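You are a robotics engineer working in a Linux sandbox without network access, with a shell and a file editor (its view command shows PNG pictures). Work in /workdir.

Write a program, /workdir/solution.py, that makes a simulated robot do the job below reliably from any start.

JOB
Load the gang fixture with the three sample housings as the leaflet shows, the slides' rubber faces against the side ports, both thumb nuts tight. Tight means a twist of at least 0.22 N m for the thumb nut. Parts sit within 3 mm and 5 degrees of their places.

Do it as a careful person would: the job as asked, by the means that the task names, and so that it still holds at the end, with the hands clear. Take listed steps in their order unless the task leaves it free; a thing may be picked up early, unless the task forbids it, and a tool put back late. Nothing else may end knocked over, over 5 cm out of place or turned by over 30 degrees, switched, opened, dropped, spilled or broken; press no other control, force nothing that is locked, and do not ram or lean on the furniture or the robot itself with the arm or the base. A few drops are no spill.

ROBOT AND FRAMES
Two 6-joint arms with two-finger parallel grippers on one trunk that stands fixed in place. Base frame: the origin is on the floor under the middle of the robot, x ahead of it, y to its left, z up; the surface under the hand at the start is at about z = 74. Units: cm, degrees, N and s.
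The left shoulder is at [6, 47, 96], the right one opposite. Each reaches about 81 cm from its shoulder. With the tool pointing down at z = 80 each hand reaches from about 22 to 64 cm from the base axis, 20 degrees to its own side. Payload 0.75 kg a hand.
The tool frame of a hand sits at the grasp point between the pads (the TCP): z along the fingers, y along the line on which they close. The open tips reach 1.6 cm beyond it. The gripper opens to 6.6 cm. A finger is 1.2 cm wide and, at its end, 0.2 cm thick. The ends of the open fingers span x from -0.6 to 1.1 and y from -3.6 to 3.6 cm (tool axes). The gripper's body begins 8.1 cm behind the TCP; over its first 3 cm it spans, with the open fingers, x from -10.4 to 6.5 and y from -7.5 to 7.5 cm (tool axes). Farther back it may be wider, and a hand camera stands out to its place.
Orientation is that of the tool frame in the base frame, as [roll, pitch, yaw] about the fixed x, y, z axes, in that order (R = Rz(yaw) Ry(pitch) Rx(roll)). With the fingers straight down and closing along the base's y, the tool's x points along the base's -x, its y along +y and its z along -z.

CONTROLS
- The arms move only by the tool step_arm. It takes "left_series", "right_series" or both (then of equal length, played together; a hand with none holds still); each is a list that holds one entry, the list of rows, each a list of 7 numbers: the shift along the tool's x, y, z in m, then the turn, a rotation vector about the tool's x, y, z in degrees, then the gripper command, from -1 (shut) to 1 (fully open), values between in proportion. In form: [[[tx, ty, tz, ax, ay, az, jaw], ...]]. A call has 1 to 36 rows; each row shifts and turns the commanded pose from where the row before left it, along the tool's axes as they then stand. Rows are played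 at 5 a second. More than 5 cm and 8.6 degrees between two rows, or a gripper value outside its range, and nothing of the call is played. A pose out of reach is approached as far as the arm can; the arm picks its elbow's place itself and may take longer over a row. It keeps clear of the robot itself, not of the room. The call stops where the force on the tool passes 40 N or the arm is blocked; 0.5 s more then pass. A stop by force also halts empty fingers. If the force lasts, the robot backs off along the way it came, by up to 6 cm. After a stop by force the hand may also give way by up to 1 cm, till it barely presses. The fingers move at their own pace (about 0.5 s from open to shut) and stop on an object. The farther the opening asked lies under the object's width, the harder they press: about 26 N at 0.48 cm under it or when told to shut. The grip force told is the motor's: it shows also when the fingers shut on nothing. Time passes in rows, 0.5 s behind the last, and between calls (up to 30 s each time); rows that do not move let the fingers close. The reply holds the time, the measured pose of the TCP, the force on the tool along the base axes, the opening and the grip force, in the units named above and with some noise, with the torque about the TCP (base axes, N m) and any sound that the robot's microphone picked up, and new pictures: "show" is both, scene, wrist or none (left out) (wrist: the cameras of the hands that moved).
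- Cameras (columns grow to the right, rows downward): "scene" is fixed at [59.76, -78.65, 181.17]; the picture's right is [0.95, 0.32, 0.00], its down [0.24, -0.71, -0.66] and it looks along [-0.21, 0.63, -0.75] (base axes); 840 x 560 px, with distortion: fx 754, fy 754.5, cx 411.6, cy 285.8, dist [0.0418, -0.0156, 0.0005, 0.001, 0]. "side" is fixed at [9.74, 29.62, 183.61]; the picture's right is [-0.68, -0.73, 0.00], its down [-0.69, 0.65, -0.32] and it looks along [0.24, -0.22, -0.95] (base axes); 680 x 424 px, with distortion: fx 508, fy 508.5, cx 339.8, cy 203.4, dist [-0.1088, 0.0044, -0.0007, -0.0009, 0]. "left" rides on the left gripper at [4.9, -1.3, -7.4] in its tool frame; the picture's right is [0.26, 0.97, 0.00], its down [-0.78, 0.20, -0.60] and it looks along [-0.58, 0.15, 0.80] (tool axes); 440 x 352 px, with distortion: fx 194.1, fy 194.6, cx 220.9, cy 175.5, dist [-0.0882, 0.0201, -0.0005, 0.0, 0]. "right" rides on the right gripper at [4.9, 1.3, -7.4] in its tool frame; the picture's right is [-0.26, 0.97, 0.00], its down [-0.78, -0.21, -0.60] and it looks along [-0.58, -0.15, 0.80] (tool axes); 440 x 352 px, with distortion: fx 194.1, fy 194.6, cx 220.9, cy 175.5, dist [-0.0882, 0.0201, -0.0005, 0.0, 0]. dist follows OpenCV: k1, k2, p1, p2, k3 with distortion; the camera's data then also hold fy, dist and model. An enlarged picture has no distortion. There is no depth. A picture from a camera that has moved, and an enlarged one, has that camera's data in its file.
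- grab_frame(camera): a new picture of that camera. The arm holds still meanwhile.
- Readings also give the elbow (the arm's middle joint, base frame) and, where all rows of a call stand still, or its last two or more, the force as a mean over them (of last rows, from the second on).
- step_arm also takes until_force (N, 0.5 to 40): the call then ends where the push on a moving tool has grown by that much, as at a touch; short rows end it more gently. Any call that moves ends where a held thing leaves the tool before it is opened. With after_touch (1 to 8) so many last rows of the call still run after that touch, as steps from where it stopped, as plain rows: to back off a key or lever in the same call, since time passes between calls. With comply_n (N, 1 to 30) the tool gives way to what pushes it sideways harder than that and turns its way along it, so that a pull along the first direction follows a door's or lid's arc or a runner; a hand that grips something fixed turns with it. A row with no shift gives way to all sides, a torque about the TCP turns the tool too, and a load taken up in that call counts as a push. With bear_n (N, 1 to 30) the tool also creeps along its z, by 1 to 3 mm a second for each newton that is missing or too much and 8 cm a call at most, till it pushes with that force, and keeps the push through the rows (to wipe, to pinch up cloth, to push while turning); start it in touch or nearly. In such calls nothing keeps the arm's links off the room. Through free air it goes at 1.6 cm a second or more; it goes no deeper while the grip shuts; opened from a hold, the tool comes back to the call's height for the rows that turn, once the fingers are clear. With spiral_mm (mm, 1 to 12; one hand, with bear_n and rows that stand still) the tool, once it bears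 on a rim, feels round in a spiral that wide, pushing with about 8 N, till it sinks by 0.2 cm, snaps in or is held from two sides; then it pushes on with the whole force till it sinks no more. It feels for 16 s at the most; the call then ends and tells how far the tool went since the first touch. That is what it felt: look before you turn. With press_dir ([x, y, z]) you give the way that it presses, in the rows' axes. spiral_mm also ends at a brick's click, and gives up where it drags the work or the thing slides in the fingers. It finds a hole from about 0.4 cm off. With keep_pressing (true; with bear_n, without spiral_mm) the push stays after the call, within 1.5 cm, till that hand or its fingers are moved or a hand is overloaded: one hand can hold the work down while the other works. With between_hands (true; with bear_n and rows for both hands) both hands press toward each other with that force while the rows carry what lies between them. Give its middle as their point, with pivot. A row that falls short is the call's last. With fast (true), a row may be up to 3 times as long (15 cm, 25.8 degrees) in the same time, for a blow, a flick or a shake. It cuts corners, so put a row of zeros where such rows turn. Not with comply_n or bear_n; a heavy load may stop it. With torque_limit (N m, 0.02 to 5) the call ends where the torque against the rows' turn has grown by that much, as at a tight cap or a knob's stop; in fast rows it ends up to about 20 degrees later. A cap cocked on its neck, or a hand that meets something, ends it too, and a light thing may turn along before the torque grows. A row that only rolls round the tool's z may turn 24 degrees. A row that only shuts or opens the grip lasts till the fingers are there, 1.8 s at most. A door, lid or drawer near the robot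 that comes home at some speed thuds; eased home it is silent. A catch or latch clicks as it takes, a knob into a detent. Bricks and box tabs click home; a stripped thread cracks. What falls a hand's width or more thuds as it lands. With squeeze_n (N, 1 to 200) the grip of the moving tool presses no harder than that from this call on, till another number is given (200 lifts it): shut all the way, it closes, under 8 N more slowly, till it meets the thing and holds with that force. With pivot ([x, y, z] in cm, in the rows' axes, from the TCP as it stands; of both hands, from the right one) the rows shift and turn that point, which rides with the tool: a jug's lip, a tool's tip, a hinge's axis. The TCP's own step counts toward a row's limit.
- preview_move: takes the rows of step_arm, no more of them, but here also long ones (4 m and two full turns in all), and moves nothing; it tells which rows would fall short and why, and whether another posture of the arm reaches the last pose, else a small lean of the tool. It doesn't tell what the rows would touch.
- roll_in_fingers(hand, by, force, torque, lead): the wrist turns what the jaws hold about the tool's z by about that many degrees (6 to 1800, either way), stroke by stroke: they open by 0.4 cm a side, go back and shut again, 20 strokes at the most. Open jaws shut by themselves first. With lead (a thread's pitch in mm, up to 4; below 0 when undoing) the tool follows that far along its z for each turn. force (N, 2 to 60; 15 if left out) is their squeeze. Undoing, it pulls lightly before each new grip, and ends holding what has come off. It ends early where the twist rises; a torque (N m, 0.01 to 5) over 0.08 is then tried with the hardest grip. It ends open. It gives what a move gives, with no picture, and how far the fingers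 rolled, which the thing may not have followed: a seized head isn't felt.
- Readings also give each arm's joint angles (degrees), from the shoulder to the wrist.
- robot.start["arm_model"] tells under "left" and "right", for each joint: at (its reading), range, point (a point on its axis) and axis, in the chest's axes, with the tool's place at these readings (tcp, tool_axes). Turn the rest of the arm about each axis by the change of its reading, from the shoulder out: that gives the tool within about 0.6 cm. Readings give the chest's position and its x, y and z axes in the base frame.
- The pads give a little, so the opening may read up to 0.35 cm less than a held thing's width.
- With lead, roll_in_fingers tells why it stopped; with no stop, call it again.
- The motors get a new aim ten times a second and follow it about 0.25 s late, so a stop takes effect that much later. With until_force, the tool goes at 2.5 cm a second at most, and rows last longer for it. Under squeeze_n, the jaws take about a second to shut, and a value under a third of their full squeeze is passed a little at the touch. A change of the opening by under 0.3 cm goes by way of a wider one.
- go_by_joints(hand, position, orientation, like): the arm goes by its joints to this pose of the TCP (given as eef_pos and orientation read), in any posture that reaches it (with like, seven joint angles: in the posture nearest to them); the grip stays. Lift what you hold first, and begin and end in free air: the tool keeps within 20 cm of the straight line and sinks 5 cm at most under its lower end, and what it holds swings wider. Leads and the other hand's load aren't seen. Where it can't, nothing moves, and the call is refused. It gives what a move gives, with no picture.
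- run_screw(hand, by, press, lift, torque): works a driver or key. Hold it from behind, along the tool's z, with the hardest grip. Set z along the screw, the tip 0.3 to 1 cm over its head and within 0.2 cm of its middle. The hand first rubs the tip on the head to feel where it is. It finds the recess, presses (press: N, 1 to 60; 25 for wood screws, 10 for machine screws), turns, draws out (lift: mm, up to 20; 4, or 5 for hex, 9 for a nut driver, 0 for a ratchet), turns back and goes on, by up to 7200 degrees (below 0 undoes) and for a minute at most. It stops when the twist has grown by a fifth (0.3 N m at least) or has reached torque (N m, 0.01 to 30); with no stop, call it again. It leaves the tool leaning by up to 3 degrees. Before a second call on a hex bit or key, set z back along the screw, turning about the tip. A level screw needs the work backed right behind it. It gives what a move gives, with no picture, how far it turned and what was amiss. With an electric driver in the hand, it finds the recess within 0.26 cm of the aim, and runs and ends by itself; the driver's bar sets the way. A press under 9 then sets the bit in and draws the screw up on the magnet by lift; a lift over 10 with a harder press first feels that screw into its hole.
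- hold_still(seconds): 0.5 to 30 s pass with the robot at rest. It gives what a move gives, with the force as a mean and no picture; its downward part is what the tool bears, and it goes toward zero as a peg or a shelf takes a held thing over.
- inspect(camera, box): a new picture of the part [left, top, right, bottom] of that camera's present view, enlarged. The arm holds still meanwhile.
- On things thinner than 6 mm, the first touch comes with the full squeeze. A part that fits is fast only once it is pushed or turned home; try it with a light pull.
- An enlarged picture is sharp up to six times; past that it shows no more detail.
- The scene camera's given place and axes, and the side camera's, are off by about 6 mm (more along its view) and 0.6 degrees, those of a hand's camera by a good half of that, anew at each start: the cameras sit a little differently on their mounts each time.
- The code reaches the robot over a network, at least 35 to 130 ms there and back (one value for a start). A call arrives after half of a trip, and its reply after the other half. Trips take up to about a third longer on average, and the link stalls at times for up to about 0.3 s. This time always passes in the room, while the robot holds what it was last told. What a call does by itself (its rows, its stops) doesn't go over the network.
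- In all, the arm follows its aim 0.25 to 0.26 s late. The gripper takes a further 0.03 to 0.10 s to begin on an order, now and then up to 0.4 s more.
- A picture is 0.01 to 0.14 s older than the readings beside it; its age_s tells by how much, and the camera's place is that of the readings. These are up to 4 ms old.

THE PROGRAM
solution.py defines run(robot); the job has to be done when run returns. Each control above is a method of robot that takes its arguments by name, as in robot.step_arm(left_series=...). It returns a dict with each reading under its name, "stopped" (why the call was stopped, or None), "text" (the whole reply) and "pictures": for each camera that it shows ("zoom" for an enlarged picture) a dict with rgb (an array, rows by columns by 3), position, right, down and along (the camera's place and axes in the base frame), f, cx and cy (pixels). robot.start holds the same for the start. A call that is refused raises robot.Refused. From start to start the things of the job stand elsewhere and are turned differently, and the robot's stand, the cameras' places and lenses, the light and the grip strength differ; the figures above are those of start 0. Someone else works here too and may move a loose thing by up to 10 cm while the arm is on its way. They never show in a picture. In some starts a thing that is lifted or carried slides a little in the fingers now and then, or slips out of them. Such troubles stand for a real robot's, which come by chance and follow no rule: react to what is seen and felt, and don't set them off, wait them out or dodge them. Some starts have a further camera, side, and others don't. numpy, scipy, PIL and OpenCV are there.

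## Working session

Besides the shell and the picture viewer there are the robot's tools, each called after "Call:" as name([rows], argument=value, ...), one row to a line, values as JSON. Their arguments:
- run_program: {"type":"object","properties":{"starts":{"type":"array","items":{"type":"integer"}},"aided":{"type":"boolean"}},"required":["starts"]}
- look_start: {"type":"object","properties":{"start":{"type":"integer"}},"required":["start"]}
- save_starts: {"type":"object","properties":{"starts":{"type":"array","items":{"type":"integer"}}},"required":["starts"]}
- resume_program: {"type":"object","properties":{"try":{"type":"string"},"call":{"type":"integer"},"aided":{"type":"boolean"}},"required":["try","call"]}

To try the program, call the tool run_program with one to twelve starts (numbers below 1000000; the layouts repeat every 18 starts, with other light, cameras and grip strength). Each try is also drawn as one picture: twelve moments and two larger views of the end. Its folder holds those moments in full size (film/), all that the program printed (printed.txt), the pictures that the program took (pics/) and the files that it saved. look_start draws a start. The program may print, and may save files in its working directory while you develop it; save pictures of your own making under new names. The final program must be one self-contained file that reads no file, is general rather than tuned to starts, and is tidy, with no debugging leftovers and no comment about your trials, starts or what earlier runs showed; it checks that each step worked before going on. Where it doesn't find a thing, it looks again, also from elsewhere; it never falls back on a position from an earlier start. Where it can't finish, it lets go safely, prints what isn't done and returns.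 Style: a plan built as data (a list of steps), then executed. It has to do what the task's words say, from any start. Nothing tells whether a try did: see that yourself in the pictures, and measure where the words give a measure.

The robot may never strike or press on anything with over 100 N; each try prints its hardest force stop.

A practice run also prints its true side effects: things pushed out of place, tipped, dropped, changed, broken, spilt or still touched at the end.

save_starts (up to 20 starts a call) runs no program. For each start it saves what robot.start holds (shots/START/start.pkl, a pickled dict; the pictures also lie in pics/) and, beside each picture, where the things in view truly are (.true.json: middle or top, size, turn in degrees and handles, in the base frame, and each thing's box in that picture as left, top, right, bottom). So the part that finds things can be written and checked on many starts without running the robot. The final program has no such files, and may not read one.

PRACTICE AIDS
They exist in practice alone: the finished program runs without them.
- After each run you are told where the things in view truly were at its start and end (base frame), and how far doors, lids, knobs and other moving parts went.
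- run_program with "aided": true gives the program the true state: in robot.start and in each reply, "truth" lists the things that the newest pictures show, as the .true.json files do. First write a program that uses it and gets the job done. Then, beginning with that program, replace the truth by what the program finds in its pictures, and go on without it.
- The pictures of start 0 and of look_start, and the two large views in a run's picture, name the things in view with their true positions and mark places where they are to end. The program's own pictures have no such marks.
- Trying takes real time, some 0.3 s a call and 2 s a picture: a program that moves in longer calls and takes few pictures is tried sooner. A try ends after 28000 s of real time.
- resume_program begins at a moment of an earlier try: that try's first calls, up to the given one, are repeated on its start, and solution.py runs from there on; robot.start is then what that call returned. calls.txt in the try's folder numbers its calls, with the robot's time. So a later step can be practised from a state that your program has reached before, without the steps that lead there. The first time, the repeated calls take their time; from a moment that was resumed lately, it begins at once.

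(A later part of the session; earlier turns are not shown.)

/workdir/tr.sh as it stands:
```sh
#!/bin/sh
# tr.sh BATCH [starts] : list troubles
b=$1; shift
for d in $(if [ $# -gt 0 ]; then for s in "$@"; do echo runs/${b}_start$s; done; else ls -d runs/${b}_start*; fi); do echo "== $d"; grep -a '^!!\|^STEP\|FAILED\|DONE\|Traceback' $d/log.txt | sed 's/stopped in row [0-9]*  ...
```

Call:
run_program(starts=[84,85,86,87,88,89,90,91,92,93,94,95], aided=true)

```text
start 84: the program ran to its end; ended at 249 s after 121 calls; force stops 0; side effects: fx bar is still touched; picture: runs/045_start84/film.png
truly, at the start (base frame, cm): sample housing middle [50.0, 30.0, 79.2], turned -178.0 degrees; blanking slide middle [37.2, -19.8, 79.9], turned -83.0 degrees; sealing sleeve middle [54.2, -17.4, 74.9], turned 50.0 degrees; test nipple middle [28.6, -34.4, 75.8], turned 22.0 degrees; sample housing middle [51.5, 39.2, 79.2], turned 178.0 degrees; blanking slide middle [42.0, -19.3, 79.9], turned -83.0 degrees; sealing sleeve middle [62.8, -21.9, 74.9], turned -89.0 degrees; test nipple middle [27.6, -28.3, 75.8], turned -143.0 degrees; sample housing middle [46.7, 49.3, 79.2], turned -6.0 degrees; blanking slide middle [46.7, -18.7, 79.9], turned -83.0 degrees; sealing sleeve middle [30.2, -13.1, 74.9], turned -151.0 degrees; test nipple middle [33.9, -34.4, 75.8], turned 116.0 degrees; clamp bar middle [24.4, 14.6, 74.6], turned -73.0 degrees; thumb nut middle [37.2, 33.7, 74.9], turned 116.0 degrees; thumb nut middle [27.2, 37.0, 74.9], turned -108.0 degrees; slide holder middle [42.0, -19.2, 75.5], turned -83.0 degrees
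truly, at the end (base frame, cm): sample housing middle [50.0, 30.0, 79.2], turned -178.0 degrees; blanking slide middle [37.2, -19.8, 79.9], turned -83.0 degrees; sealing sleeve middle [54.2, -17.4, 74.9], turned 50.0 degrees; test nipple middle [28.6, -34.4, 75.8], turned 22.0 degrees; sample housing middle [51.5, 39.2, 79.2], turned 178.0 degrees; blanking slide middle [42.0, -19.3, 79.9], turned -83.0 degrees; sealing sleeve middle [62.8, -21.9, 74.9], turned -89.0 degrees; test nipple middle [27.6, -28.3, 75.8], turned -143.0 degrees; sample housing middle [46.7, 49.3, 79.2], turned -6.0 degrees; blanking slide middle [46.7, -18.7, 79.9], turned -83.0 degrees; sealing sleeve middle [30.2, -13.1, 74.9], turned -151.0 degrees; test nipple middle [33.9, -34.4, 75.8], turned 116.0 degrees; clamp bar middle [32.7, 37.1, 79.7], turned -105.0 degrees; thumb nut middle [37.2, 33.7, 74.9], turned 116.0 degrees; thumb nut middle [29.0, 37.7, 74.9], turned -146.0 degrees; brown mailer left inner wall middle [32.8, -58.8, 74.1], turned to 0.0 degrees (shut 90.0, open 0.0)
truly, parts that move: brown mailer left inner wall turns from 90 (shut) to 0 (open) degrees: 0 at the start, 0 to 0 on the way, 0 at the end
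FAILED step 6 right housing

start 85: the program ran to its end; ended at 1419 s after 787 calls; force stops 0; side effects: none; picture: runs/045_start85/film.png
truly, at the start (base frame, cm): sample housing middle [48.1, 32.8, 79.2], turned 141.0 degrees; blanking slide middle [40.4, -11.8, 79.9], turned -92.0 degrees; sealing sleeve middle [28.3, -8.0, 74.9], turned 74.0 degrees; test nipple middle [59.2, -20.7, 75.8], turned -180.0 degrees; sample housing middle [54.3, 47.8, 79.2], turned -170.0 degrees; blanking slide middle [45.2, -12.0, 79.9], turned -92.0 degrees; sealing sleeve middle [30.1, -17.1, 74.9], turned -120.0 degrees; test nipple middle [61.5, 5.7, 75.8], turned 97.0 degrees; sample housing middle [46.0, 57.2, 79.2], turned -170.0 degrees; blanking slide middle [50.0, -12.2, 79.9], turned -92.0 degrees; sealing sleeve middle [59.4, -10.5, 74.9], turned 107.0 degrees; test nipple middle [62.4, 1.0, 75.8], turned 105.0 degrees; clamp bar middle [29.8, 13.5, 74.6], turned -99.0 degrees; thumb nut middle [34.1, 34.5, 74.9], turned 154.0 degrees; thumb nut middle [28.3, 45.8, 74.9], turned -11.0 degrees; slide holder middle [45.3, -12.0, 75.5], turned -92.0 degrees
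truly, at the end (base frame, cm): sample housing middle [45.5, 11.0, 81.4], turned -180.0 degrees; blanking slide middle [53.6, 11.0, 81.5], turned -90.0 degrees; sealing sleeve middle [45.9, 19.9, 84.2], turned 149.0 degrees; test nipple middle [46.0, 11.0, 85.8], turned 179.0 degrees; sample housing middle [45.5, 2.0, 81.4], turned 180.0 degrees; blanking slide middle [53.6, 20.0, 81.5], turned -90.0 degrees; sealing sleeve middle [46.0, 11.0, 84.3], turned -45.0 degrees; test nipple middle [45.8, 19.9, 85.8], turned -9.0 degrees; sample housing middle [45.4, 19.9, 81.4], turned -180.0 degrees; blanking slide middle [53.6, 2.0, 81.5], turned -91.0 degrees; sealing sleeve middle [46.0, 2.0, 84.3], turned 90.0 degrees; test nipple middle [46.0, 2.0, 85.8], turned 57.0 degrees; clamp bar middle [45.9, 11.0, 87.1], turned -90.0 degrees; thumb nut middle [46.0, -4.5, 88.7], turned -42.0 degrees; thumb nut middle [46.0, 26.5, 88.6], turned 96.0 degrees; brown mailer left wall top middle [37.8, -57.3, 74.1], turned to 0.0 degrees (shut 90.0, open 0.0)
truly, parts that move: brown mailer left wall top turns from 90 (shut) to 0 (open) degrees: 0 at the start, 0 to 0 on the way, 0 at the end
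DONE

start 86: the program ran to its end; ended at 1491 s after 878 calls; force stops 0; side effects: none; picture: runs/045_start86/film.png
truly, at the start (base frame, cm): sample housing middle [55.5, 25.1, 79.2], turned -174.0 degrees; blanking slide middle [48.4, -24.8, 79.9], turned -85.0 degrees; sealing sleeve middle [59.4, -38.6, 74.9], turned 27.0 degrees; test nipple middle [40.2, -23.5, 75.8], turned -105.0 degrees; sample housing middle [62.7, 34.0, 79.2], turned 177.0 degrees; blanking slide middle [53.2, -24.3, 79.9], turned -85.0 degrees; sealing sleeve middle [35.1, -20.3, 74.9], turned -112.0 degrees; test nipple middle [63.6, -23.6, 75.8], turned 149.0 degrees; sample housing middle [57.3, 43.1, 79.2], turned 177.0 degrees; blanking slide middle [58.0, -23.9, 79.9], turned -85.0 degrees; sealing sleeve middle [37.1, -1.3, 74.9], turned 79.0 degrees; test nipple middle [46.4, -34.6, 75.8], turned -37.0 degrees; clamp bar middle [42.8, -1.2, 74.6], turned -90.0 degrees; thumb nut middle [36.6, 27.2, 74.9], turned 55.0 degrees; thumb nut middle [44.5, 39.0, 74.9], turned -1.0 degrees
truly, at the end (base frame, cm): sample housing middle [55.5, 1.1, 81.4], turned -180.0 degrees; blanking slide middle [63.6, 1.1, 81.5], turned -90.0 degrees; sealing sleeve middle [56.0, 1.1, 84.3], turned 104.0 degrees; test nipple middle [55.9, 1.1, 85.8], turned 149.0 degrees; sample housing middle [55.6, -7.9, 81.4], turned -180.0 degrees; blanking slide middle [63.6, -8.0, 81.5], turned -90.0 degrees; sealing sleeve middle [56.1, -7.9, 84.3], turned 144.0 degrees; test nipple middle [56.1, -7.8, 85.8], turned -170.0 degrees; sample housing middle [55.4, 9.9, 81.4], turned -180.0 degrees; blanking slide middle [63.6, 10.0, 81.5], turned -90.0 degrees; sealing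 sleeve middle [55.9, 9.9, 84.2], turned 123.0 degrees; test nipple middle [55.9, 10.0, 85.8], turned 50.0 degrees; clamp bar middle [55.9, 1.1, 87.1], turned -90.0 degrees; thumb nut middle [56.0, 16.5, 88.6], turned -148.0 degrees; thumb nut middle [56.0, -14.5, 88.7], turned -150.0 degrees; brown mailer left inner wall middle [47.8, -63.8, 74.1], turned to 0.0 degrees (shut 90.0, open 0.0)
truly, parts that move: brown mailer left inner wall turns from 90 (shut) to 0 (open) degrees: 0 at the start, 0 to 0 on the way, 0 at the end; brown mailer left wall top turns from 90 (shut) to 0 (open) degrees: 0 at the start, 0 to 0 on the way, 0 at the end
DONE

start 87: the program ran to its end; ended at 1527 s after 871 calls; force stops 1, the hardest at 46 N; side effects: none; picture: runs/045_start87/film.png
truly, at the start (base frame, cm): sample housing middle [48.1, 34.3, 79.2], turned 176.0 degrees; blanking slide middle [42.9, -13.2, 79.9], turned -86.0 degrees; sealing sleeve middle [64.8, -10.5, 74.9], turned -145.0 degrees; test nipple middle [36.7, -16.6, 75.8], turned -97.0 degrees; sample housing middle [49.6, 43.2, 79.2], turned -172.0 degrees; blanking slide middle [47.7, -12.8, 79.9], turned -86.0 degrees; sealing sleeve middle [43.4, -33.5, 74.9], turned -6.0 degrees; test nipple middle [31.4, 0.2, 75.8], turned -60.0 degrees; sample housing middle [38.5, 52.6, 79.2], turned 171.0 degrees; blanking slide middle [52.5, -12.5, 79.9], turned -86.0 degrees; sealing sleeve middle [29.0, -12.9, 74.9], turned 15.0 degrees; test nipple middle [60.1, -5.5, 75.8], turned 104.0 degrees; clamp bar middle [34.8, 21.6, 74.6], turned -87.0 degrees; thumb nut middle [27.9, 34.9, 74.9], turned 123.0 degrees; thumb nut middle [30.4, 43.4, 74.9], turned -113.0 degrees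; slide holder middle [47.7, -12.8, 75.5], turned -86.0 degrees
truly, at the end (base frame, cm): sample housing middle [45.4, 2.1, 81.4], turned 180.0 degrees; blanking slide middle [53.6, 11.0, 81.5], turned -90.0 degrees; sealing sleeve middle [45.9, 2.1, 84.3], turned -154.0 degrees; test nipple middle [46.1, 11.0, 85.8], turned -27.0 degrees; sample housing middle [45.5, 11.0, 81.4], turned 180.0 degrees; blanking slide middle [53.6, 20.0, 81.5], turned -90.0 degrees; sealing sleeve middle [46.0, 11.0, 84.3], turned -126.0 degrees; test nipple middle [45.9, 2.1, 85.8], turned -69.0 degrees; sample housing middle [45.4, 19.9, 81.4], turned 180.0 degrees; blanking slide middle [53.6, 2.0, 81.5], turned -90.0 degrees; sealing sleeve middle [45.9, 19.9, 84.2], turned 90.0 degrees; test nipple middle [45.9, 19.9, 85.8], turned -87.0 degrees; clamp bar middle [45.9, 11.1, 87.2], turned -90.0 degrees; thumb nut middle [46.0, -4.5, 88.7], turned 18.0 degrees; thumb nut middle [46.0, 26.5, 88.6], turned -105.0 degrees; brown mailer left wall top middle [37.8, -57.3, 74.1], turned to 0.0 degrees (shut 90.0, open 0.0)
truly, parts that move: brown mailer left wall top turns from 90 (shut) to 0 (open) degrees: 0 at the start, 0 to 0 on the way, 0 at the end; brown mailer left inner wall turns from 90 (shut) to 0 (open) degrees: 0 at the start, 0 to 0 on the way, 0 at the end
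DONE

start 88: the program ran to its end; ended at 1492 s after 891 calls; force stops 0; side effects: none; picture: runs/045_start88/film.png
truly, at the start (base frame, cm): sample housing middle [49.3, 33.4, 79.2], turned -18.0 degrees; blanking slide middle [44.6, -14.0, 79.9], turned -84.0 degrees; sealing sleeve middle [49.8, -32.9, 74.9], turned 148.0 degrees; test nipple middle [33.1, -9.0, 75.8], turned 142.0 degrees; sample housing middle [51.2, 43.9, 79.2], turned 179.0 degrees; blanking slide middle [49.4, -13.5, 79.9], turned -84.0 degrees; sealing sleeve middle [69.8, -17.4, 74.9], turned -171.0 degrees; test nipple middle [32.3, -13.7, 75.8], turned -92.0 degrees; sample housing middle [68.3, 48.7, 79.2], turned 147.0 degrees; blanking slide middle [54.2, -13.0, 79.9], turned -84.0 degrees; sealing sleeve middle [37.3, -13.7, 74.9], turned -5.0 degrees; test nipple middle [38.2, -23.2, 75.8], turned 25.0 degrees; clamp bar middle [24.8, 11.7, 74.6], turned -91.0 degrees; thumb nut middle [32.4, 24.3, 74.9], turned 124.0 degrees; thumb nut middle [29.4, 37.4, 74.9], turned 128.0 degrees; slide holder middle [49.4, -13.5, 75.5], turned -84.0 degrees
truly, at the end (base frame, cm): sample housing middle [45.5, 11.0, 81.4], turned -180.0 degrees; blanking slide middle [53.6, 11.0, 81.5], turned -90.0 degrees; sealing sleeve middle [46.1, 19.9, 84.2], turned -166.0 degrees; test nipple middle [46.1, 19.9, 85.8], turned -173.0 degrees; sample housing middle [45.4, 2.1, 81.4], turned -180.0 degrees; blanking slide middle [53.6, 20.1, 81.5], turned -90.0 degrees; sealing sleeve middle [46.0, 2.2, 84.3], turned 176.0 degrees; test nipple middle [46.1, 10.9, 85.8], turned -77.0 degrees; sample housing middle [45.5, 19.9, 81.4], turned -180.0 degrees; blanking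 slide middle [53.6, 2.1, 81.5], turned -90.0 degrees; sealing sleeve middle [46.1, 11.0, 84.3], turned 152.0 degrees; test nipple middle [46.0, 2.2, 85.8], turned -19.0 degrees; clamp bar middle [45.9, 11.1, 87.2], turned -90.0 degrees; thumb nut middle [46.0, -4.5, 88.7], turned 19.0 degrees; thumb nut middle [46.0, 26.5, 88.6], turned -141.0 degrees; brown mailer left wall top middle [37.8, -57.3, 74.1], turned to 0.0 degrees (shut 90.0, open 0.0)
truly, parts that move: brown mailer left wall top turns from 90 (shut) to 0 (open) degrees: 0 at the start, 0 to 0 on the way, 0 at the end
DONE

start 89: the program ran to its end; ended at 1196 s after 696 calls; force stops 2, the hardest at 40 N; side effects: fx sleeve on the floor; fx nipple is still touched; picture: runs/045_start89/film.png
truly, at the start (base frame, cm): sample housing middle [44.2, 31.0, 79.2], turned -175.0 degrees; blanking slide middle [39.7, -19.6, 79.9], turned -81.0 degrees; sealing sleeve middle [35.0, -33.1, 74.9], turned -160.0 degrees; test nipple middle [29.3, -20.8, 75.9], turned -58.0 degrees; sample housing middle [48.3, 38.8, 79.2], turned 177.0 degrees; blanking slide middle [44.5, -18.9, 79.9], turned -81.0 degrees; sealing sleeve middle [60.9, -20.7, 74.9], turned 102.0 degrees; test nipple middle [52.2, -9.4, 75.8], turned 62.0 degrees; sample housing middle [55.1, 49.1, 79.2], turned 155.0 degrees; blanking slide middle [49.2, -18.2, 79.9], turned -81.0 degrees; sealing sleeve middle [61.2, -26.5, 74.9], turned 84.0 degrees; test nipple middle [32.1, -19.8, 75.1], turned 105.0 degrees; clamp bar middle [23.4, 7.4, 74.6], turned -80.0 degrees; thumb nut middle [28.1, 32.4, 74.9], turned 77.0 degrees; thumb nut middle [31.3, 40.5, 74.9], turned 0.0 degrees; slide holder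 middle [44.5, -18.9, 75.5], turned -81.0 degrees
truly, at the end (base frame, cm): sample housing middle [30.0, 10.9, 81.6], turned -144.0 degrees; blanking slide middle [48.6, -3.0, 81.5], turned -89.0 degrees; sealing sleeve middle [41.2, 15.1, 84.9], turned 86.0 degrees; test nipple middle [38.9, 14.5, 85.8], turned -86.0 degrees; sample housing middle [40.5, -3.1, 81.4], turned 180.0 degrees; blanking slide middle [48.6, 15.1, 81.5], turned -90.0 degrees; sealing sleeve middle [41.0, -3.1, 84.3], turned 72.0 degrees; sample housing middle [40.5, 15.1, 81.4], turned 179.0 degrees; blanking slide middle [48.6, 6.0, 81.5], turned -90.0 degrees; sealing sleeve middle [-20.9, 60.0, 1.4], turned -32.0 degrees; test nipple middle [41.0, -3.2, 85.8], turned -85.0 degrees; clamp bar middle [24.2, 11.2, 74.6], turned 99.0 degrees; thumb nut middle [28.1, 32.4, 74.9], turned 77.0 degrees; thumb nut middle [31.3, 40.5, 74.9], turned 0.0 degrees; slide holder middle [44.4, -18.9, 75.5], turned -81.0 degrees; nipple holder middle [44.0, -27.0, 75.0], turned -90.0 degrees
FAILED step 18 bar

start 90: the program ran to its end; ended at 1292 s after 687 calls; force stops 0; side effects: none; picture: runs/045_start90/film.png
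truly, at the start (base frame, cm): sample housing middle [49.6, 31.9, 79.2], turned 170.0 degrees; blanking slide middle [35.0, -14.3, 79.9], turned -89.0 degrees; sealing sleeve middle [27.8, -2.7, 74.9], turned -15.0 degrees; test nipple middle [34.6, -29.0, 75.8], turned -110.0 degrees; sample housing middle [48.3, 44.1, 79.2], turned -173.0 degrees; blanking slide middle [39.8, -14.2, 79.9], turned -89.0 degrees; sealing sleeve middle [28.8, -10.3, 74.9], turned -6.0 degrees; test nipple middle [64.6, -12.3, 75.8], turned 161.0 degrees; sample housing middle [45.9, 54.2, 79.2], turned 1.0 degrees; blanking slide middle [44.6, -14.2, 79.9], turned -89.0 degrees; sealing sleeve middle [52.1, -15.1, 74.9], turned 171.0 degrees; test nipple middle [35.5, -21.6, 75.8], turned 15.0 degrees; clamp bar middle [33.5, 10.1, 74.6], turned -92.0 degrees; thumb nut middle [33.9, 34.8, 74.9], turned -1.0 degrees; thumb nut middle [33.9, 45.8, 74.9], turned 168.0 degrees; slide holder middle [39.9, -14.2, 75.5], turned -89.0 degrees
truly, at the end (base frame, cm): sample housing middle [45.4, 19.9, 81.4], turned 180.0 degrees; blanking slide middle [53.6, 11.0, 81.5], turned -90.0 degrees; sealing sleeve middle [45.9, 19.9, 84.2], turned 45.0 degrees; test nipple middle [46.0, 2.0, 85.8], turned -170.0 degrees; sample housing middle [45.5, 2.0, 81.4], turned -180.0 degrees; blanking slide middle [53.6, 20.0, 81.5], turned -89.0 degrees; sealing sleeve middle [46.0, 11.0, 84.3], turned 26.0 degrees; test nipple middle [46.0, 11.0, 85.8], turned -169.0 degrees; sample housing middle [45.6, 11.0, 81.4], turned 180.0 degrees; blanking slide middle [53.6, 2.0, 81.5], turned -90.0 degrees; sealing sleeve middle [46.0, 2.0, 84.3], turned 172.0 degrees; test nipple middle [45.9, 19.9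, 85.8], turned 75.0 degrees; clamp bar middle [45.9, 11.1, 87.2], turned -90.0 degrees; thumb nut middle [46.0, -4.5, 88.8], turned -22.0 degrees; thumb nut middle [46.0, 26.5, 88.6], turned 154.0 degrees; brown mailer left wall top middle [37.8, -57.3, 74.1], turned to 0.0 degrees (shut 90.0, open 0.0)
truly, parts that move: brown mailer left wall top turns from 90 (shut) to 0 (open) degrees: 0 at the start, 0 to 0 on the way, 0 at the end; brown mailer left inner wall turns from 90 (shut) to 0 (open) degrees: 0 at the start, 0 to 0 on the way, 0 at the end
DONE

start 91: the program ran to its end; ended at 1601 s after 938 calls; force stops 1, the hardest at 43 N; side effects: none; picture: runs/045_start91/film.png
truly, at the start (base frame, cm): sample housing middle [67.3, 25.6, 79.2], turned -16.0 degrees; blanking slide middle [50.9, -24.2, 79.9], turned -95.0 degrees; sealing sleeve middle [52.3, -43.2, 74.9], turned 135.0 degrees; test nipple middle [36.7, -5.9, 75.8], turned -167.0 degrees; sample housing middle [60.9, 36.8, 79.2], turned -13.0 degrees; blanking slide middle [55.7, -24.6, 79.9], turned -95.0 degrees; sealing sleeve middle [68.7, -41.8, 74.9], turned 145.0 degrees; test nipple middle [44.9, -36.7, 75.8], turned 54.0 degrees; sample housing middle [57.0, 46.8, 79.2], turned 174.0 degrees; blanking slide middle [60.5, -25.0, 79.9], turned -95.0 degrees; sealing sleeve middle [37.2, -20.3, 74.9], turned -130.0 degrees; test nipple middle [60.8, -19.0, 75.1], turned 9.0 degrees; clamp bar middle [42.0, 0.4, 74.6], turned -88.0 degrees; thumb nut middle [41.3, 28.0, 74.9], turned -116.0 degrees; thumb nut middle [46.1, 35.9, 74.9], turned -27.0 degrees; slide holder middle [55.7, -24.6, 75.5], turned -95.0 degrees
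truly, at the end (base frame, cm): sample housing middle [55.5, 10.0, 81.4], turned 180.0 degrees; blanking slide middle [63.6, 1.0, 81.5], turned -90.0 degrees; sealing sleeve middle [56.0, 10.0, 84.2], turned -150.0 degrees; test nipple middle [56.0, 10.0, 85.8], turned -122.0 degrees; sample housing middle [55.6, -8.0, 81.4], turned 180.0 degrees; blanking slide middle [63.6, 10.0, 81.5], turned -90.0 degrees; sealing sleeve middle [56.1, 1.0, 84.3], turned 145.0 degrees; test nipple middle [56.0, 1.1, 85.8], turned -21.0 degrees; sample housing middle [55.5, 1.0, 81.4], turned -180.0 degrees; blanking slide middle [63.6, -8.0, 81.5], turned -90.0 degrees; sealing sleeve middle [56.0, -8.0, 84.3], turned 123.0 degrees; test nipple middle [56.0, -8.0, 85.8], turned -168.0 degrees; clamp bar middle [55.9, 0.9, 87.1], turned -90.0 degrees; thumb nut middle [56.0, 16.5, 88.6], turned 87.0 degrees; thumb nut middle [56.0, -14.5, 88.7], turned -74.0 degrees; brown mailer left inner wall middle [47.8, -63.8, 74.1], turned to 0.0 degrees (shut 90.0, open 0.0)
truly, parts that move: brown mailer left inner wall turns from 90 (shut) to 0 (open) degrees: 0 at the start, 0 to 0 on the way, 0 at the end
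DONE

start 92: the program ran to its end; ended at 1229 s after 690 calls; force stops 0; side effects: none; picture: runs/045_start92/film.png
truly, at the start (base frame, cm): sample housing middle [56.6, 33.7, 79.2], turned 176.0 degrees; blanking slide middle [39.1, -15.3, 79.9], turned -89.0 degrees; sealing sleeve middle [63.8, -14.6, 74.9], turned 129.0 degrees; test nipple middle [67.4, -25.5, 75.8], turned -118.0 degrees; sample housing middle [55.8, 41.4, 79.2], turned 177.0 degrees; blanking slide middle [43.9, -15.2, 79.9], turned -89.0 degrees; sealing sleeve middle [27.1, -14.6, 74.9], turned 22.0 degrees; test nipple middle [64.6, -3.2, 75.8], turned 43.0 degrees; sample housing middle [42.3, 54.6, 79.2], turned 174.0 degrees; blanking slide middle [48.7, -15.1, 79.9], turned -89.0 degrees; sealing sleeve middle [32.6, -22.6, 74.9], turned 138.0 degrees; test nipple middle [38.2, -30.9, 75.8], turned -173.0 degrees; clamp bar middle [33.0, 0.9, 74.6], turned -91.0 degrees; thumb nut middle [34.3, 31.1, 74.9], turned -37.0 degrees; thumb nut middle [33.6, 39.3, 74.9], turned 30.0 degrees; brown mailer front wall middle [29.1, -73.0, 74.1], turned to 0.0 degrees (shut 90.0, open 0.0)
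truly, at the end (base frame, cm): sample housing middle [45.4, 2.0, 81.4], turned 180.0 degrees; blanking slide middle [53.6, 11.0, 81.5], turned -90.0 degrees; sealing sleeve middle [46.1, 11.1, 84.3], turned 146.0 degrees; test nipple middle [46.1, 11.1, 85.8], turned -58.0 degrees; sample housing middle [45.5, 11.1, 81.4], turned -180.0 degrees; blanking slide middle [53.6, 2.0, 81.5], turned -90.0 degrees; sealing sleeve middle [46.1, 19.9, 84.2], turned 112.0 degrees; test nipple middle [46.0, 19.9, 85.8], turned 149.0 degrees; sample housing middle [45.5, 19.9, 81.4], turned 180.0 degrees; blanking slide middle [53.6, 20.0, 81.5], turned -90.0 degrees; sealing sleeve middle [46.0, 2.0, 84.3], turned -72.0 degrees; test nipple middle [46.0, 2.0, 85.8], turned -53.0 degrees; clamp bar middle [45.9, 11.0, 87.1], turned -90.0 degrees; thumb nut middle [46.0, -4.5, 88.7], turned -5.0 degrees; thumb nut middle [46.0, 26.5, 88.6], turned 103.0 degrees; brown mailer left wall top middle [37.8, -57.3, 74.1], turned to 0.0 degrees (shut 90.0, open 0.0)
truly, parts that move: brown mailer front wall turns from 90 (shut) to 0 (open) degrees: 0 at the start, 0 to 0 on the way, 0 at the end; brown mailer left wall top turns from 90 (shut) to 0 (open) degrees: 0 at the start, 0 to 0 on the way, 0 at the end
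DONE

start 93: the program ran to its end; ended at 474 s after 271 calls; force stops 0; side effects: fx slide is still touched; picture: runs/045_start93/film.png
truly, at the start (base frame, cm): sample housing middle [61.3, 22.7, 79.2], turned 154.0 degrees; blanking slide middle [43.0, -24.3, 79.9], turned -81.0 degrees; sealing sleeve middle [36.0, -8.1, 74.9], turned 8.0 degrees; test nipple middle [65.1, -22.9, 75.8], turned -76.0 degrees; sample housing middle [55.5, 35.1, 79.2], turned 180.0 degrees; blanking slide middle [47.7, -23.6, 79.9], turned -81.0 degrees; sealing sleeve middle [37.2, 6.1, 74.9], turned 137.0 degrees; test nipple middle [52.0, -42.9, 75.8], turned 164.0 degrees; sample housing middle [63.5, 44.2, 79.2], turned -175.0 degrees; blanking slide middle [52.5, -22.9, 79.9], turned -81.0 degrees; sealing sleeve middle [36.3, -29.2, 74.9], turned 163.0 degrees; test nipple middle [67.4, -38.0, 75.8], turned 66.0 degrees; clamp bar middle [43.0, 1.0, 74.6], turned -90.0 degrees; thumb nut middle [37.9, 23.2, 74.9], turned 5.0 degrees; thumb nut middle [42.6, 41.1, 74.9], turned -105.0 degrees; brown mailer left front ear middle [39.2, -72.1, 74.1], turned to -0.0 degrees (shut 90.0, open 0.0)
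truly, at the end (base frame, cm): sample housing middle [55.4, 0.9, 81.4], turned -180.0 degrees; blanking slide middle [43.0, -24.3, 79.9], turned -81.0 degrees; sealing sleeve middle [36.0, -8.1, 74.9], turned 8.0 degrees; test nipple middle [65.1, -22.9, 75.8], turned -76.0 degrees; sample housing middle [55.6, -8.0, 81.4], turned -180.0 degrees; blanking slide middle [47.7, -23.6, 79.9], turned -81.0 degrees; sealing sleeve middle [37.2, 6.1, 74.9], turned 137.0 degrees; test nipple middle [52.0, -42.9, 75.8], turned 164.0 degrees; sample housing middle [55.5, 10.0, 81.4], turned 179.0 degrees; blanking slide middle [62.1, 2.0, 93.1], turned -90.0 degrees; sealing sleeve middle [36.3, -29.2, 74.9], turned 163.0 degrees; test nipple middle [67.4, -38.0, 75.8], turned 66.0 degrees; clamp bar middle [43.9, 21.0, 74.6], turned -90.0 degrees; thumb nut middle [37.9, 23.2, 74.9], turned 5.0 degrees; thumb nut middle [42.6, 41.1, 74.9], turned -105.0 degrees; leaflet middle [82.9, 8.4, 87.3], turned -83.0 degrees
truly, parts that move: brown mailer left front ear turns from 90 (shut) to 0 (open) degrees: -0 at the start, -0 to -0 on the way, -0 at the end; brown mailer left inner wall turns from 90 (shut) to 0 (open) degrees: 0 at the start, 0 to 0 on the way, 0 at the end
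FAILED step 9 middle slide

start 94: the program ran to its end; ended at 1819 s after 781 calls; force stops 0; side effects: none; picture: runs/045_start94/film.png
truly, at the start (base frame, cm): sample housing middle [50.1, 30.3, 79.2], turned 172.0 degrees; blanking slide middle [38.9, -18.4, 79.9], turned -83.0 degrees; sealing sleeve middle [60.7, -30.3, 74.9], turned 43.0 degrees; test nipple middle [50.5, -25.8, 76.6], turned 45.0 degrees; sample housing middle [49.4, 38.8, 79.2], turned 177.0 degrees; blanking slide middle [43.6, -17.8, 79.9], turned -83.0 degrees; sealing sleeve middle [59.1, -14.6, 74.9], turned -105.0 degrees; test nipple middle [35.8, -24.7, 75.8], turned -82.0 degrees; sample housing middle [40.7, 49.2, 79.2], turned -163.0 degrees; blanking slide middle [48.4, -17.2, 79.9], turned -83.0 degrees; sealing sleeve middle [27.7, 2.6, 74.9], turned 7.0 degrees; test nipple middle [34.4, -29.2, 75.8], turned 1.0 degrees; clamp bar middle [32.6, 9.3, 74.6], turned 90.0 degrees; thumb nut middle [29.3, 31.6, 74.9], turned -124.0 degrees; thumb nut middle [28.1, 42.1, 74.9], turned -7.0 degrees; slide holder middle [43.7, -17.8, 75.5], turned -83.0 degrees
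truly, at the end (base frame, cm): sample housing middle [50.1, 30.3, 79.2], turned 172.0 degrees; blanking slide middle [38.9, -18.4, 79.9], turned -83.0 degrees; sealing sleeve middle [60.7, -30.3, 74.9], turned 43.0 degrees; test nipple middle [50.5, -25.8, 76.6], turned 45.0 degrees; sample housing middle [49.4, 38.8, 79.2], turned 177.0 degrees; blanking slide middle [43.6, -17.8, 79.9], turned -83.0 degrees; sealing sleeve middle [59.1, -14.6, 74.9], turned -105.0 degrees; test nipple middle [35.8, -24.7, 75.8], turned -82.0 degrees; sample housing middle [40.7, 49.2, 79.2], turned -163.0 degrees; blanking slide middle [48.4, -17.2, 79.9], turned -83.0 degrees; sealing sleeve middle [27.7, 2.6, 74.9], turned 7.0 degrees; test nipple middle [34.4, -29.2, 75.8], turned 1.0 degrees; clamp bar middle [32.6, 9.3, 74.6], turned 90.0 degrees; thumb nut middle [29.3, 31.6, 74.9], turned -124.0 degrees; thumb nut middle [28.1, 42.1, 74.9], turned -7.0 degrees; slide holder middle [43.7, -17.8, 75.5], turned -83.0 degrees
truly, parts that move: brown mailer left inner wall turns from 90 (shut) to 0 (open) degrees: 0 at the start, 0 to 0 on the way, 0 at the end
FAILED step 2

start 95: the program ran to its end; ended at 1626 s after 1066 calls; force stops 0; side effects: fx slide is still touched; picture: runs/045_start95/film.png
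truly, at the start (base frame, cm): sample housing middle [54.5, 30.7, 79.2], turned 174.0 degrees; blanking slide middle [51.1, -18.6, 79.9], turned -85.0 degrees; sealing sleeve middle [54.0, -38.7, 74.9], turned 85.0 degrees; test nipple middle [43.6, -29.1, 75.8], turned 99.0 degrees; sample housing middle [58.2, 39.6, 79.2], turned 173.0 degrees; blanking slide middle [55.9, -18.2, 79.9], turned -85.0 degrees; sealing sleeve middle [40.2, -20.5, 74.9], turned -146.0 degrees; test nipple middle [34.8, -16.6, 75.8], turned -20.0 degrees; sample housing middle [47.8, 50.1, 79.2], turned -162.0 degrees; blanking slide middle [60.7, -17.9, 79.9], turned -85.0 degrees; sealing sleeve middle [34.1, -34.9, 74.9], turned -90.0 degrees; test nipple middle [63.9, -1.9, 75.8], turned -106.0 degrees; clamp bar middle [33.3, 7.3, 74.6], turned -82.0 degrees; thumb nut middle [37.5, 28.2, 74.9], turned -5.0 degrees; thumb nut middle [36.0, 38.2, 74.9], turned 147.0 degrees; slide holder middle [56.0, -18.2, 75.5], turned -85.0 degrees
truly, at the end (base frame, cm): sample housing middle [50.6, -3.1, 81.4], turned 180.0 degrees; blanking slide middle [58.6, 6.0, 81.5], turned -90.0 degrees; sealing sleeve middle [50.9, 6.0, 84.3], turned -171.0 degrees; test nipple middle [50.9, 6.0, 85.8], turned -145.0 degrees; sample housing middle [50.4, 6.0, 81.4], turned 180.0 degrees; blanking slide middle [58.6, 15.0, 81.5], turned -90.0 degrees; sealing sleeve middle [51.1, 14.9, 84.3], turned -74.0 degrees; test nipple middle [51.2, 14.9, 85.8], turned 36.0 degrees; sample housing middle [50.6, 14.9, 81.4], turned -180.0 degrees; blanking slide middle [39.6, -17.7, 83.3], turned -158.0 degrees; sealing sleeve middle [51.1, -3.1, 84.3], turned 60.0 degrees; test nipple middle [67.6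, -3.0, 75.1], turned -122.0 degrees; clamp bar middle [33.3, 7.3, 74.6], turned -82.0 degrees; thumb nut middle [37.5, 28.2, 74.9], turned -5.0 degrees; thumb nut middle [36.0, 38.2, 74.9], turned 147.0 degrees; slide holder middle [55.8, -18.3, 75.5], turned -85.0 degrees
truly, parts that move: brown mailer left inner wall turns from 90 (shut) to 0 (open) degrees: 0 at the start, 0 to 0 on the way, 0 at the end
FAILED step 17 right nipple
```

```bash
cd /workdir && ./tr.sh 045 2>&1 | head -150
```

```text
== runs/045_start84
[3 fetch bar t] !! fetch: the left hand has met something t 169.0
!! fetch: the bar has slid in the fingers t 185.7
!! fetch: the bar has slid in the fingers t 190.0
!! fetch: the bar has slid in the fingers t 194.1
!! fetch: the bar has slid in the fingers t 200.8
[6 load right housing] !! load: the right housing is not in its seat t 205.8
!! load: the right housing is not in its seat t 214.0
!! load: the right housing is not in its seat t 217.9
!! load: the right housing is not in its seat t 221.7
!! load: the right housing is not in its seat t 225.6
!! load: the right housing is not in its seat t 229.4
!! load: the right housing is not in its seat t 233.2
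!! load: the right housing is not in its seat t 237.0
!! load: the right housing is not in its seat t 240.9
!! load: the right housing is not in its seat t 244.9
!! load: the right housing is not in its seat t 248.8
FAILED
== runs/045_start85
[21 tighten left nut] !! The left nut takes 0.3 N m after 6.7 turns. t 1289.1
[22 tighten right nut] !! The right nut takes 0.3 N m after 6.1 turns. t 1356.4
[23 tighten left nut] !! The left nut takes 0.3 N m after 6.7 turns. t 1382.8
[24 tighten right nut] !! The right nut takes 0.3 N m after 6.1 turns. t 1409.6
DONE 1419.3
== runs/045_start86
[9 load middle slide] !! load: the left arm does not reach that far t 377.9
!! load: the slide has slid in the fingers t 384.3
!! load: a slide is not where it was t 402.6
[17 load right nipple] !! load: a nipple is not where it was t 852.8
[21 tighten left nut] !! The left nut takes 0.3 N m after 6.7 turns. t 1348.5
[22 tighten right nut] !! The right nut takes 0.3 N m after 6.0 turns. t 1415.4
[23 tighten left nut] !! The left nut takes 0.3 N m after 6.7 turns. t 1449.6
[24 tighten right nut] !! The right nut takes 0.3 N m after 6.1 turns. t 1482.0
DONE 1491.0
== runs/045_start87
[15 load left nipple] !! load: the nipple is not seen in the fingers t 586.3
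!! load: a nipple is not where it was t 602.4
!! load: the left arm was stopped: the held thing left the tool t 664.7
!! a nipple has left the fingers t 665.7
[19 load right nut] !! load: the right arm was stopped: the force on the tool passed its limit at 46 N (the readings are from after the stop
[21 tighten left nut] !! The left nut takes 0.3 N m after 6.9 turns. t 1355.6
[22 tighten right nut] !! The right nut takes 0.3 N m after 5.6 turns. t 1456.5
[23 tighten left nut] !! The left nut takes 0.3 N m after 6.9 turns. t 1484.1
[24 tighten right nut] !! The right nut takes 0.3 N m after 5.6 turns. t 1517.2
DONE 1526.8
== runs/045_start88
[11 load right slide] !! load: the slide has slid in the fingers t 491.4
!! load: the right slide does not go in t 660.5
[12 load left sleeve] !! load: a sleeve is not where it was t 743.2
[21 tighten left nut] !! The left nut takes 0.3 N m after 6.7 turns. t 1355.9
[22 tighten right nut] !! The right nut takes 0.3 N m after 6.0 turns. t 1425.0
[23 tighten left nut] !! The left nut takes 0.3 N m after 6.7 turns. t 1452.4
[24 tighten right nut] !! The right nut takes 0.3 N m after 6.0 turns. t 1482.8
DONE 1492.2
== runs/045_start89
[18 load bar t] !! load: a bar was missed t 825.1
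!! load: the left arm does not reach that far t 1009.2
!! load: the left arm does not reach that far t 1111.3
!! load: a bar is not where it was put t 1161.4
!! load: the left arm was stopped: the force on the tool passed its limit at 40 N (the readings are from after the stop)
!! load: the left arm was stopped: the force on the tool passed its limit at 40 N (the readings are from after the stop)
!! load: the left arm was stopped: the arm was blocked t 1192.6
!! load: the left arm was stopped: the arm was blocked t 1193.6
!! load: the left arm was stopped: the arm was blocked t 1194.6
!! load: the left arm was stopped: the arm was blocked (hand on something outside) t 1195.5
!! load: the left arm was stopped: the arm was blocked t 1196.4
FAILED
== runs/045_start90
[21 tighten left nut] !! The left nut takes 0.3 N m after 7.0 turns. t 1037.1
[22 tighten right nut] !! The right nut takes 0.3 N m after 5.8 turns. t 1109.8
[23 tighten left nut] !! The left nut takes 0.3 N m after 7.0 turns. t 1135.0
[24 tighten right nut] !! The right nut takes 0.3 N m after 9.4 turns. t 1283.5
DONE 1292.0
== runs/045_start91
[20 load left nut] !! load: the left arm was stopped: the force on the tool passed its limit at 43 N (the readings are from after the stop)
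[21 tighten left nut] !! The left nut takes 0.3 N m after 6.7 turns. t 1422.7
[22 tighten right nut] !! tighten: the right arm was stopped: the held thing left the tool t 1482.7
!! The right nut takes 0.3 N m after 5.5 turns. t 1518.5
[23 tighten left nut] !! The left nut takes 0.3 N m after 6.8 turns. t 1544.7
[24 tighten right nut] !! The right nut takes 0.3 N m after 5.5 turns. t 1591.6
DONE 1600.5
== runs/045_start92
[21 tighten left nut] !! The left nut takes 0.3 N m after 6.9 turns. t 1083.6
[22 tighten right nut] !! The right nut takes 0.3 N m after 6.3 turns. t 1157.0
[23 tighten left nut] !! The left nut takes 0.3 N m after 6.9 turns. t 1183.7
[24 tighten right nut] !! The right nut takes 0.3 N m after 6.3 turns. t 1220.3
DONE 1229.4
== runs/045_start93
[9 load middle slide] !! load: the slide has slid in the fingers t 435.5
!! load: no way to put the slide down t 438.1
!! load: no way to put the slide down t 442.3
!! load: no way to put the slide down t 446.4
!! load: no way to put the slide down t 450.3
!! load: no way to put the slide down t 454.2
!! load: no way to put the slide down t 458.1
!! load: no way to put the slide down t 462.1
!! load: no way to put the slide down t 466.0
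!! load: no way to put the slide down t 470.1
!! load: no way to put the slide down t 474.2
FAILED
== runs/045_start94
[2 survey t 85.5] !! survey: not all found: nipple t 246.4
!! survey: not all found: nipple t 388.1
!! survey: not all found: nipple t 523.3
!! survey: not all found: nipple t 665.8
!! survey: not all found: nipple t 821.0
!! survey: not all found: nipple t 968.8
!! survey: not all found: nipple t 1132.0
!! survey: not all found: nipple t 1284.1
!! survey: not all found: nipple t 1449.0
!! survey: not all found: nipple t 1621.5
!! survey: not all found: nipple t 1819.0
FAILED
== runs/045_start95
[4 fetch sleeve nipple] !! fetch: the right hand has met something t 253.0
!! fetch: the slide has slid in the fingers t 260.2
!! fetch: the right hand has met something t 350.9
!! fetch: the slide has slid in the fingers t 358.2
[10 load left slide] !! load: the slide has slid in the fingers t 680.3
[11 load right slide] !! load: the slide has slid in the fingers t 813.3
[17 load right nipple] !! load: a nipple cannot be gripped where it seems to be t 1066.8
!! load: a nipple cannot be gripped where it seems to be t 1086.0
!! load: a nipple cannot be gripped where it seems to be t 1099.9
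!! load: a nipple cannot be gripped where it seems to be t 1112.2
!! load: the slide has slid in the fingers t 1426.6
!! load: the slide has slid in the fingers t 1483.4
!! load: the slide has slid in the fingers t 1607.1
!! load: the slide has slid in the fingers t 1615.5
!! load: no way to put the slide down t 1618.0
!! load: no way to put the slide down t 1621.9
!! load: no way to put the slide down t 1626.0
FAILED
```

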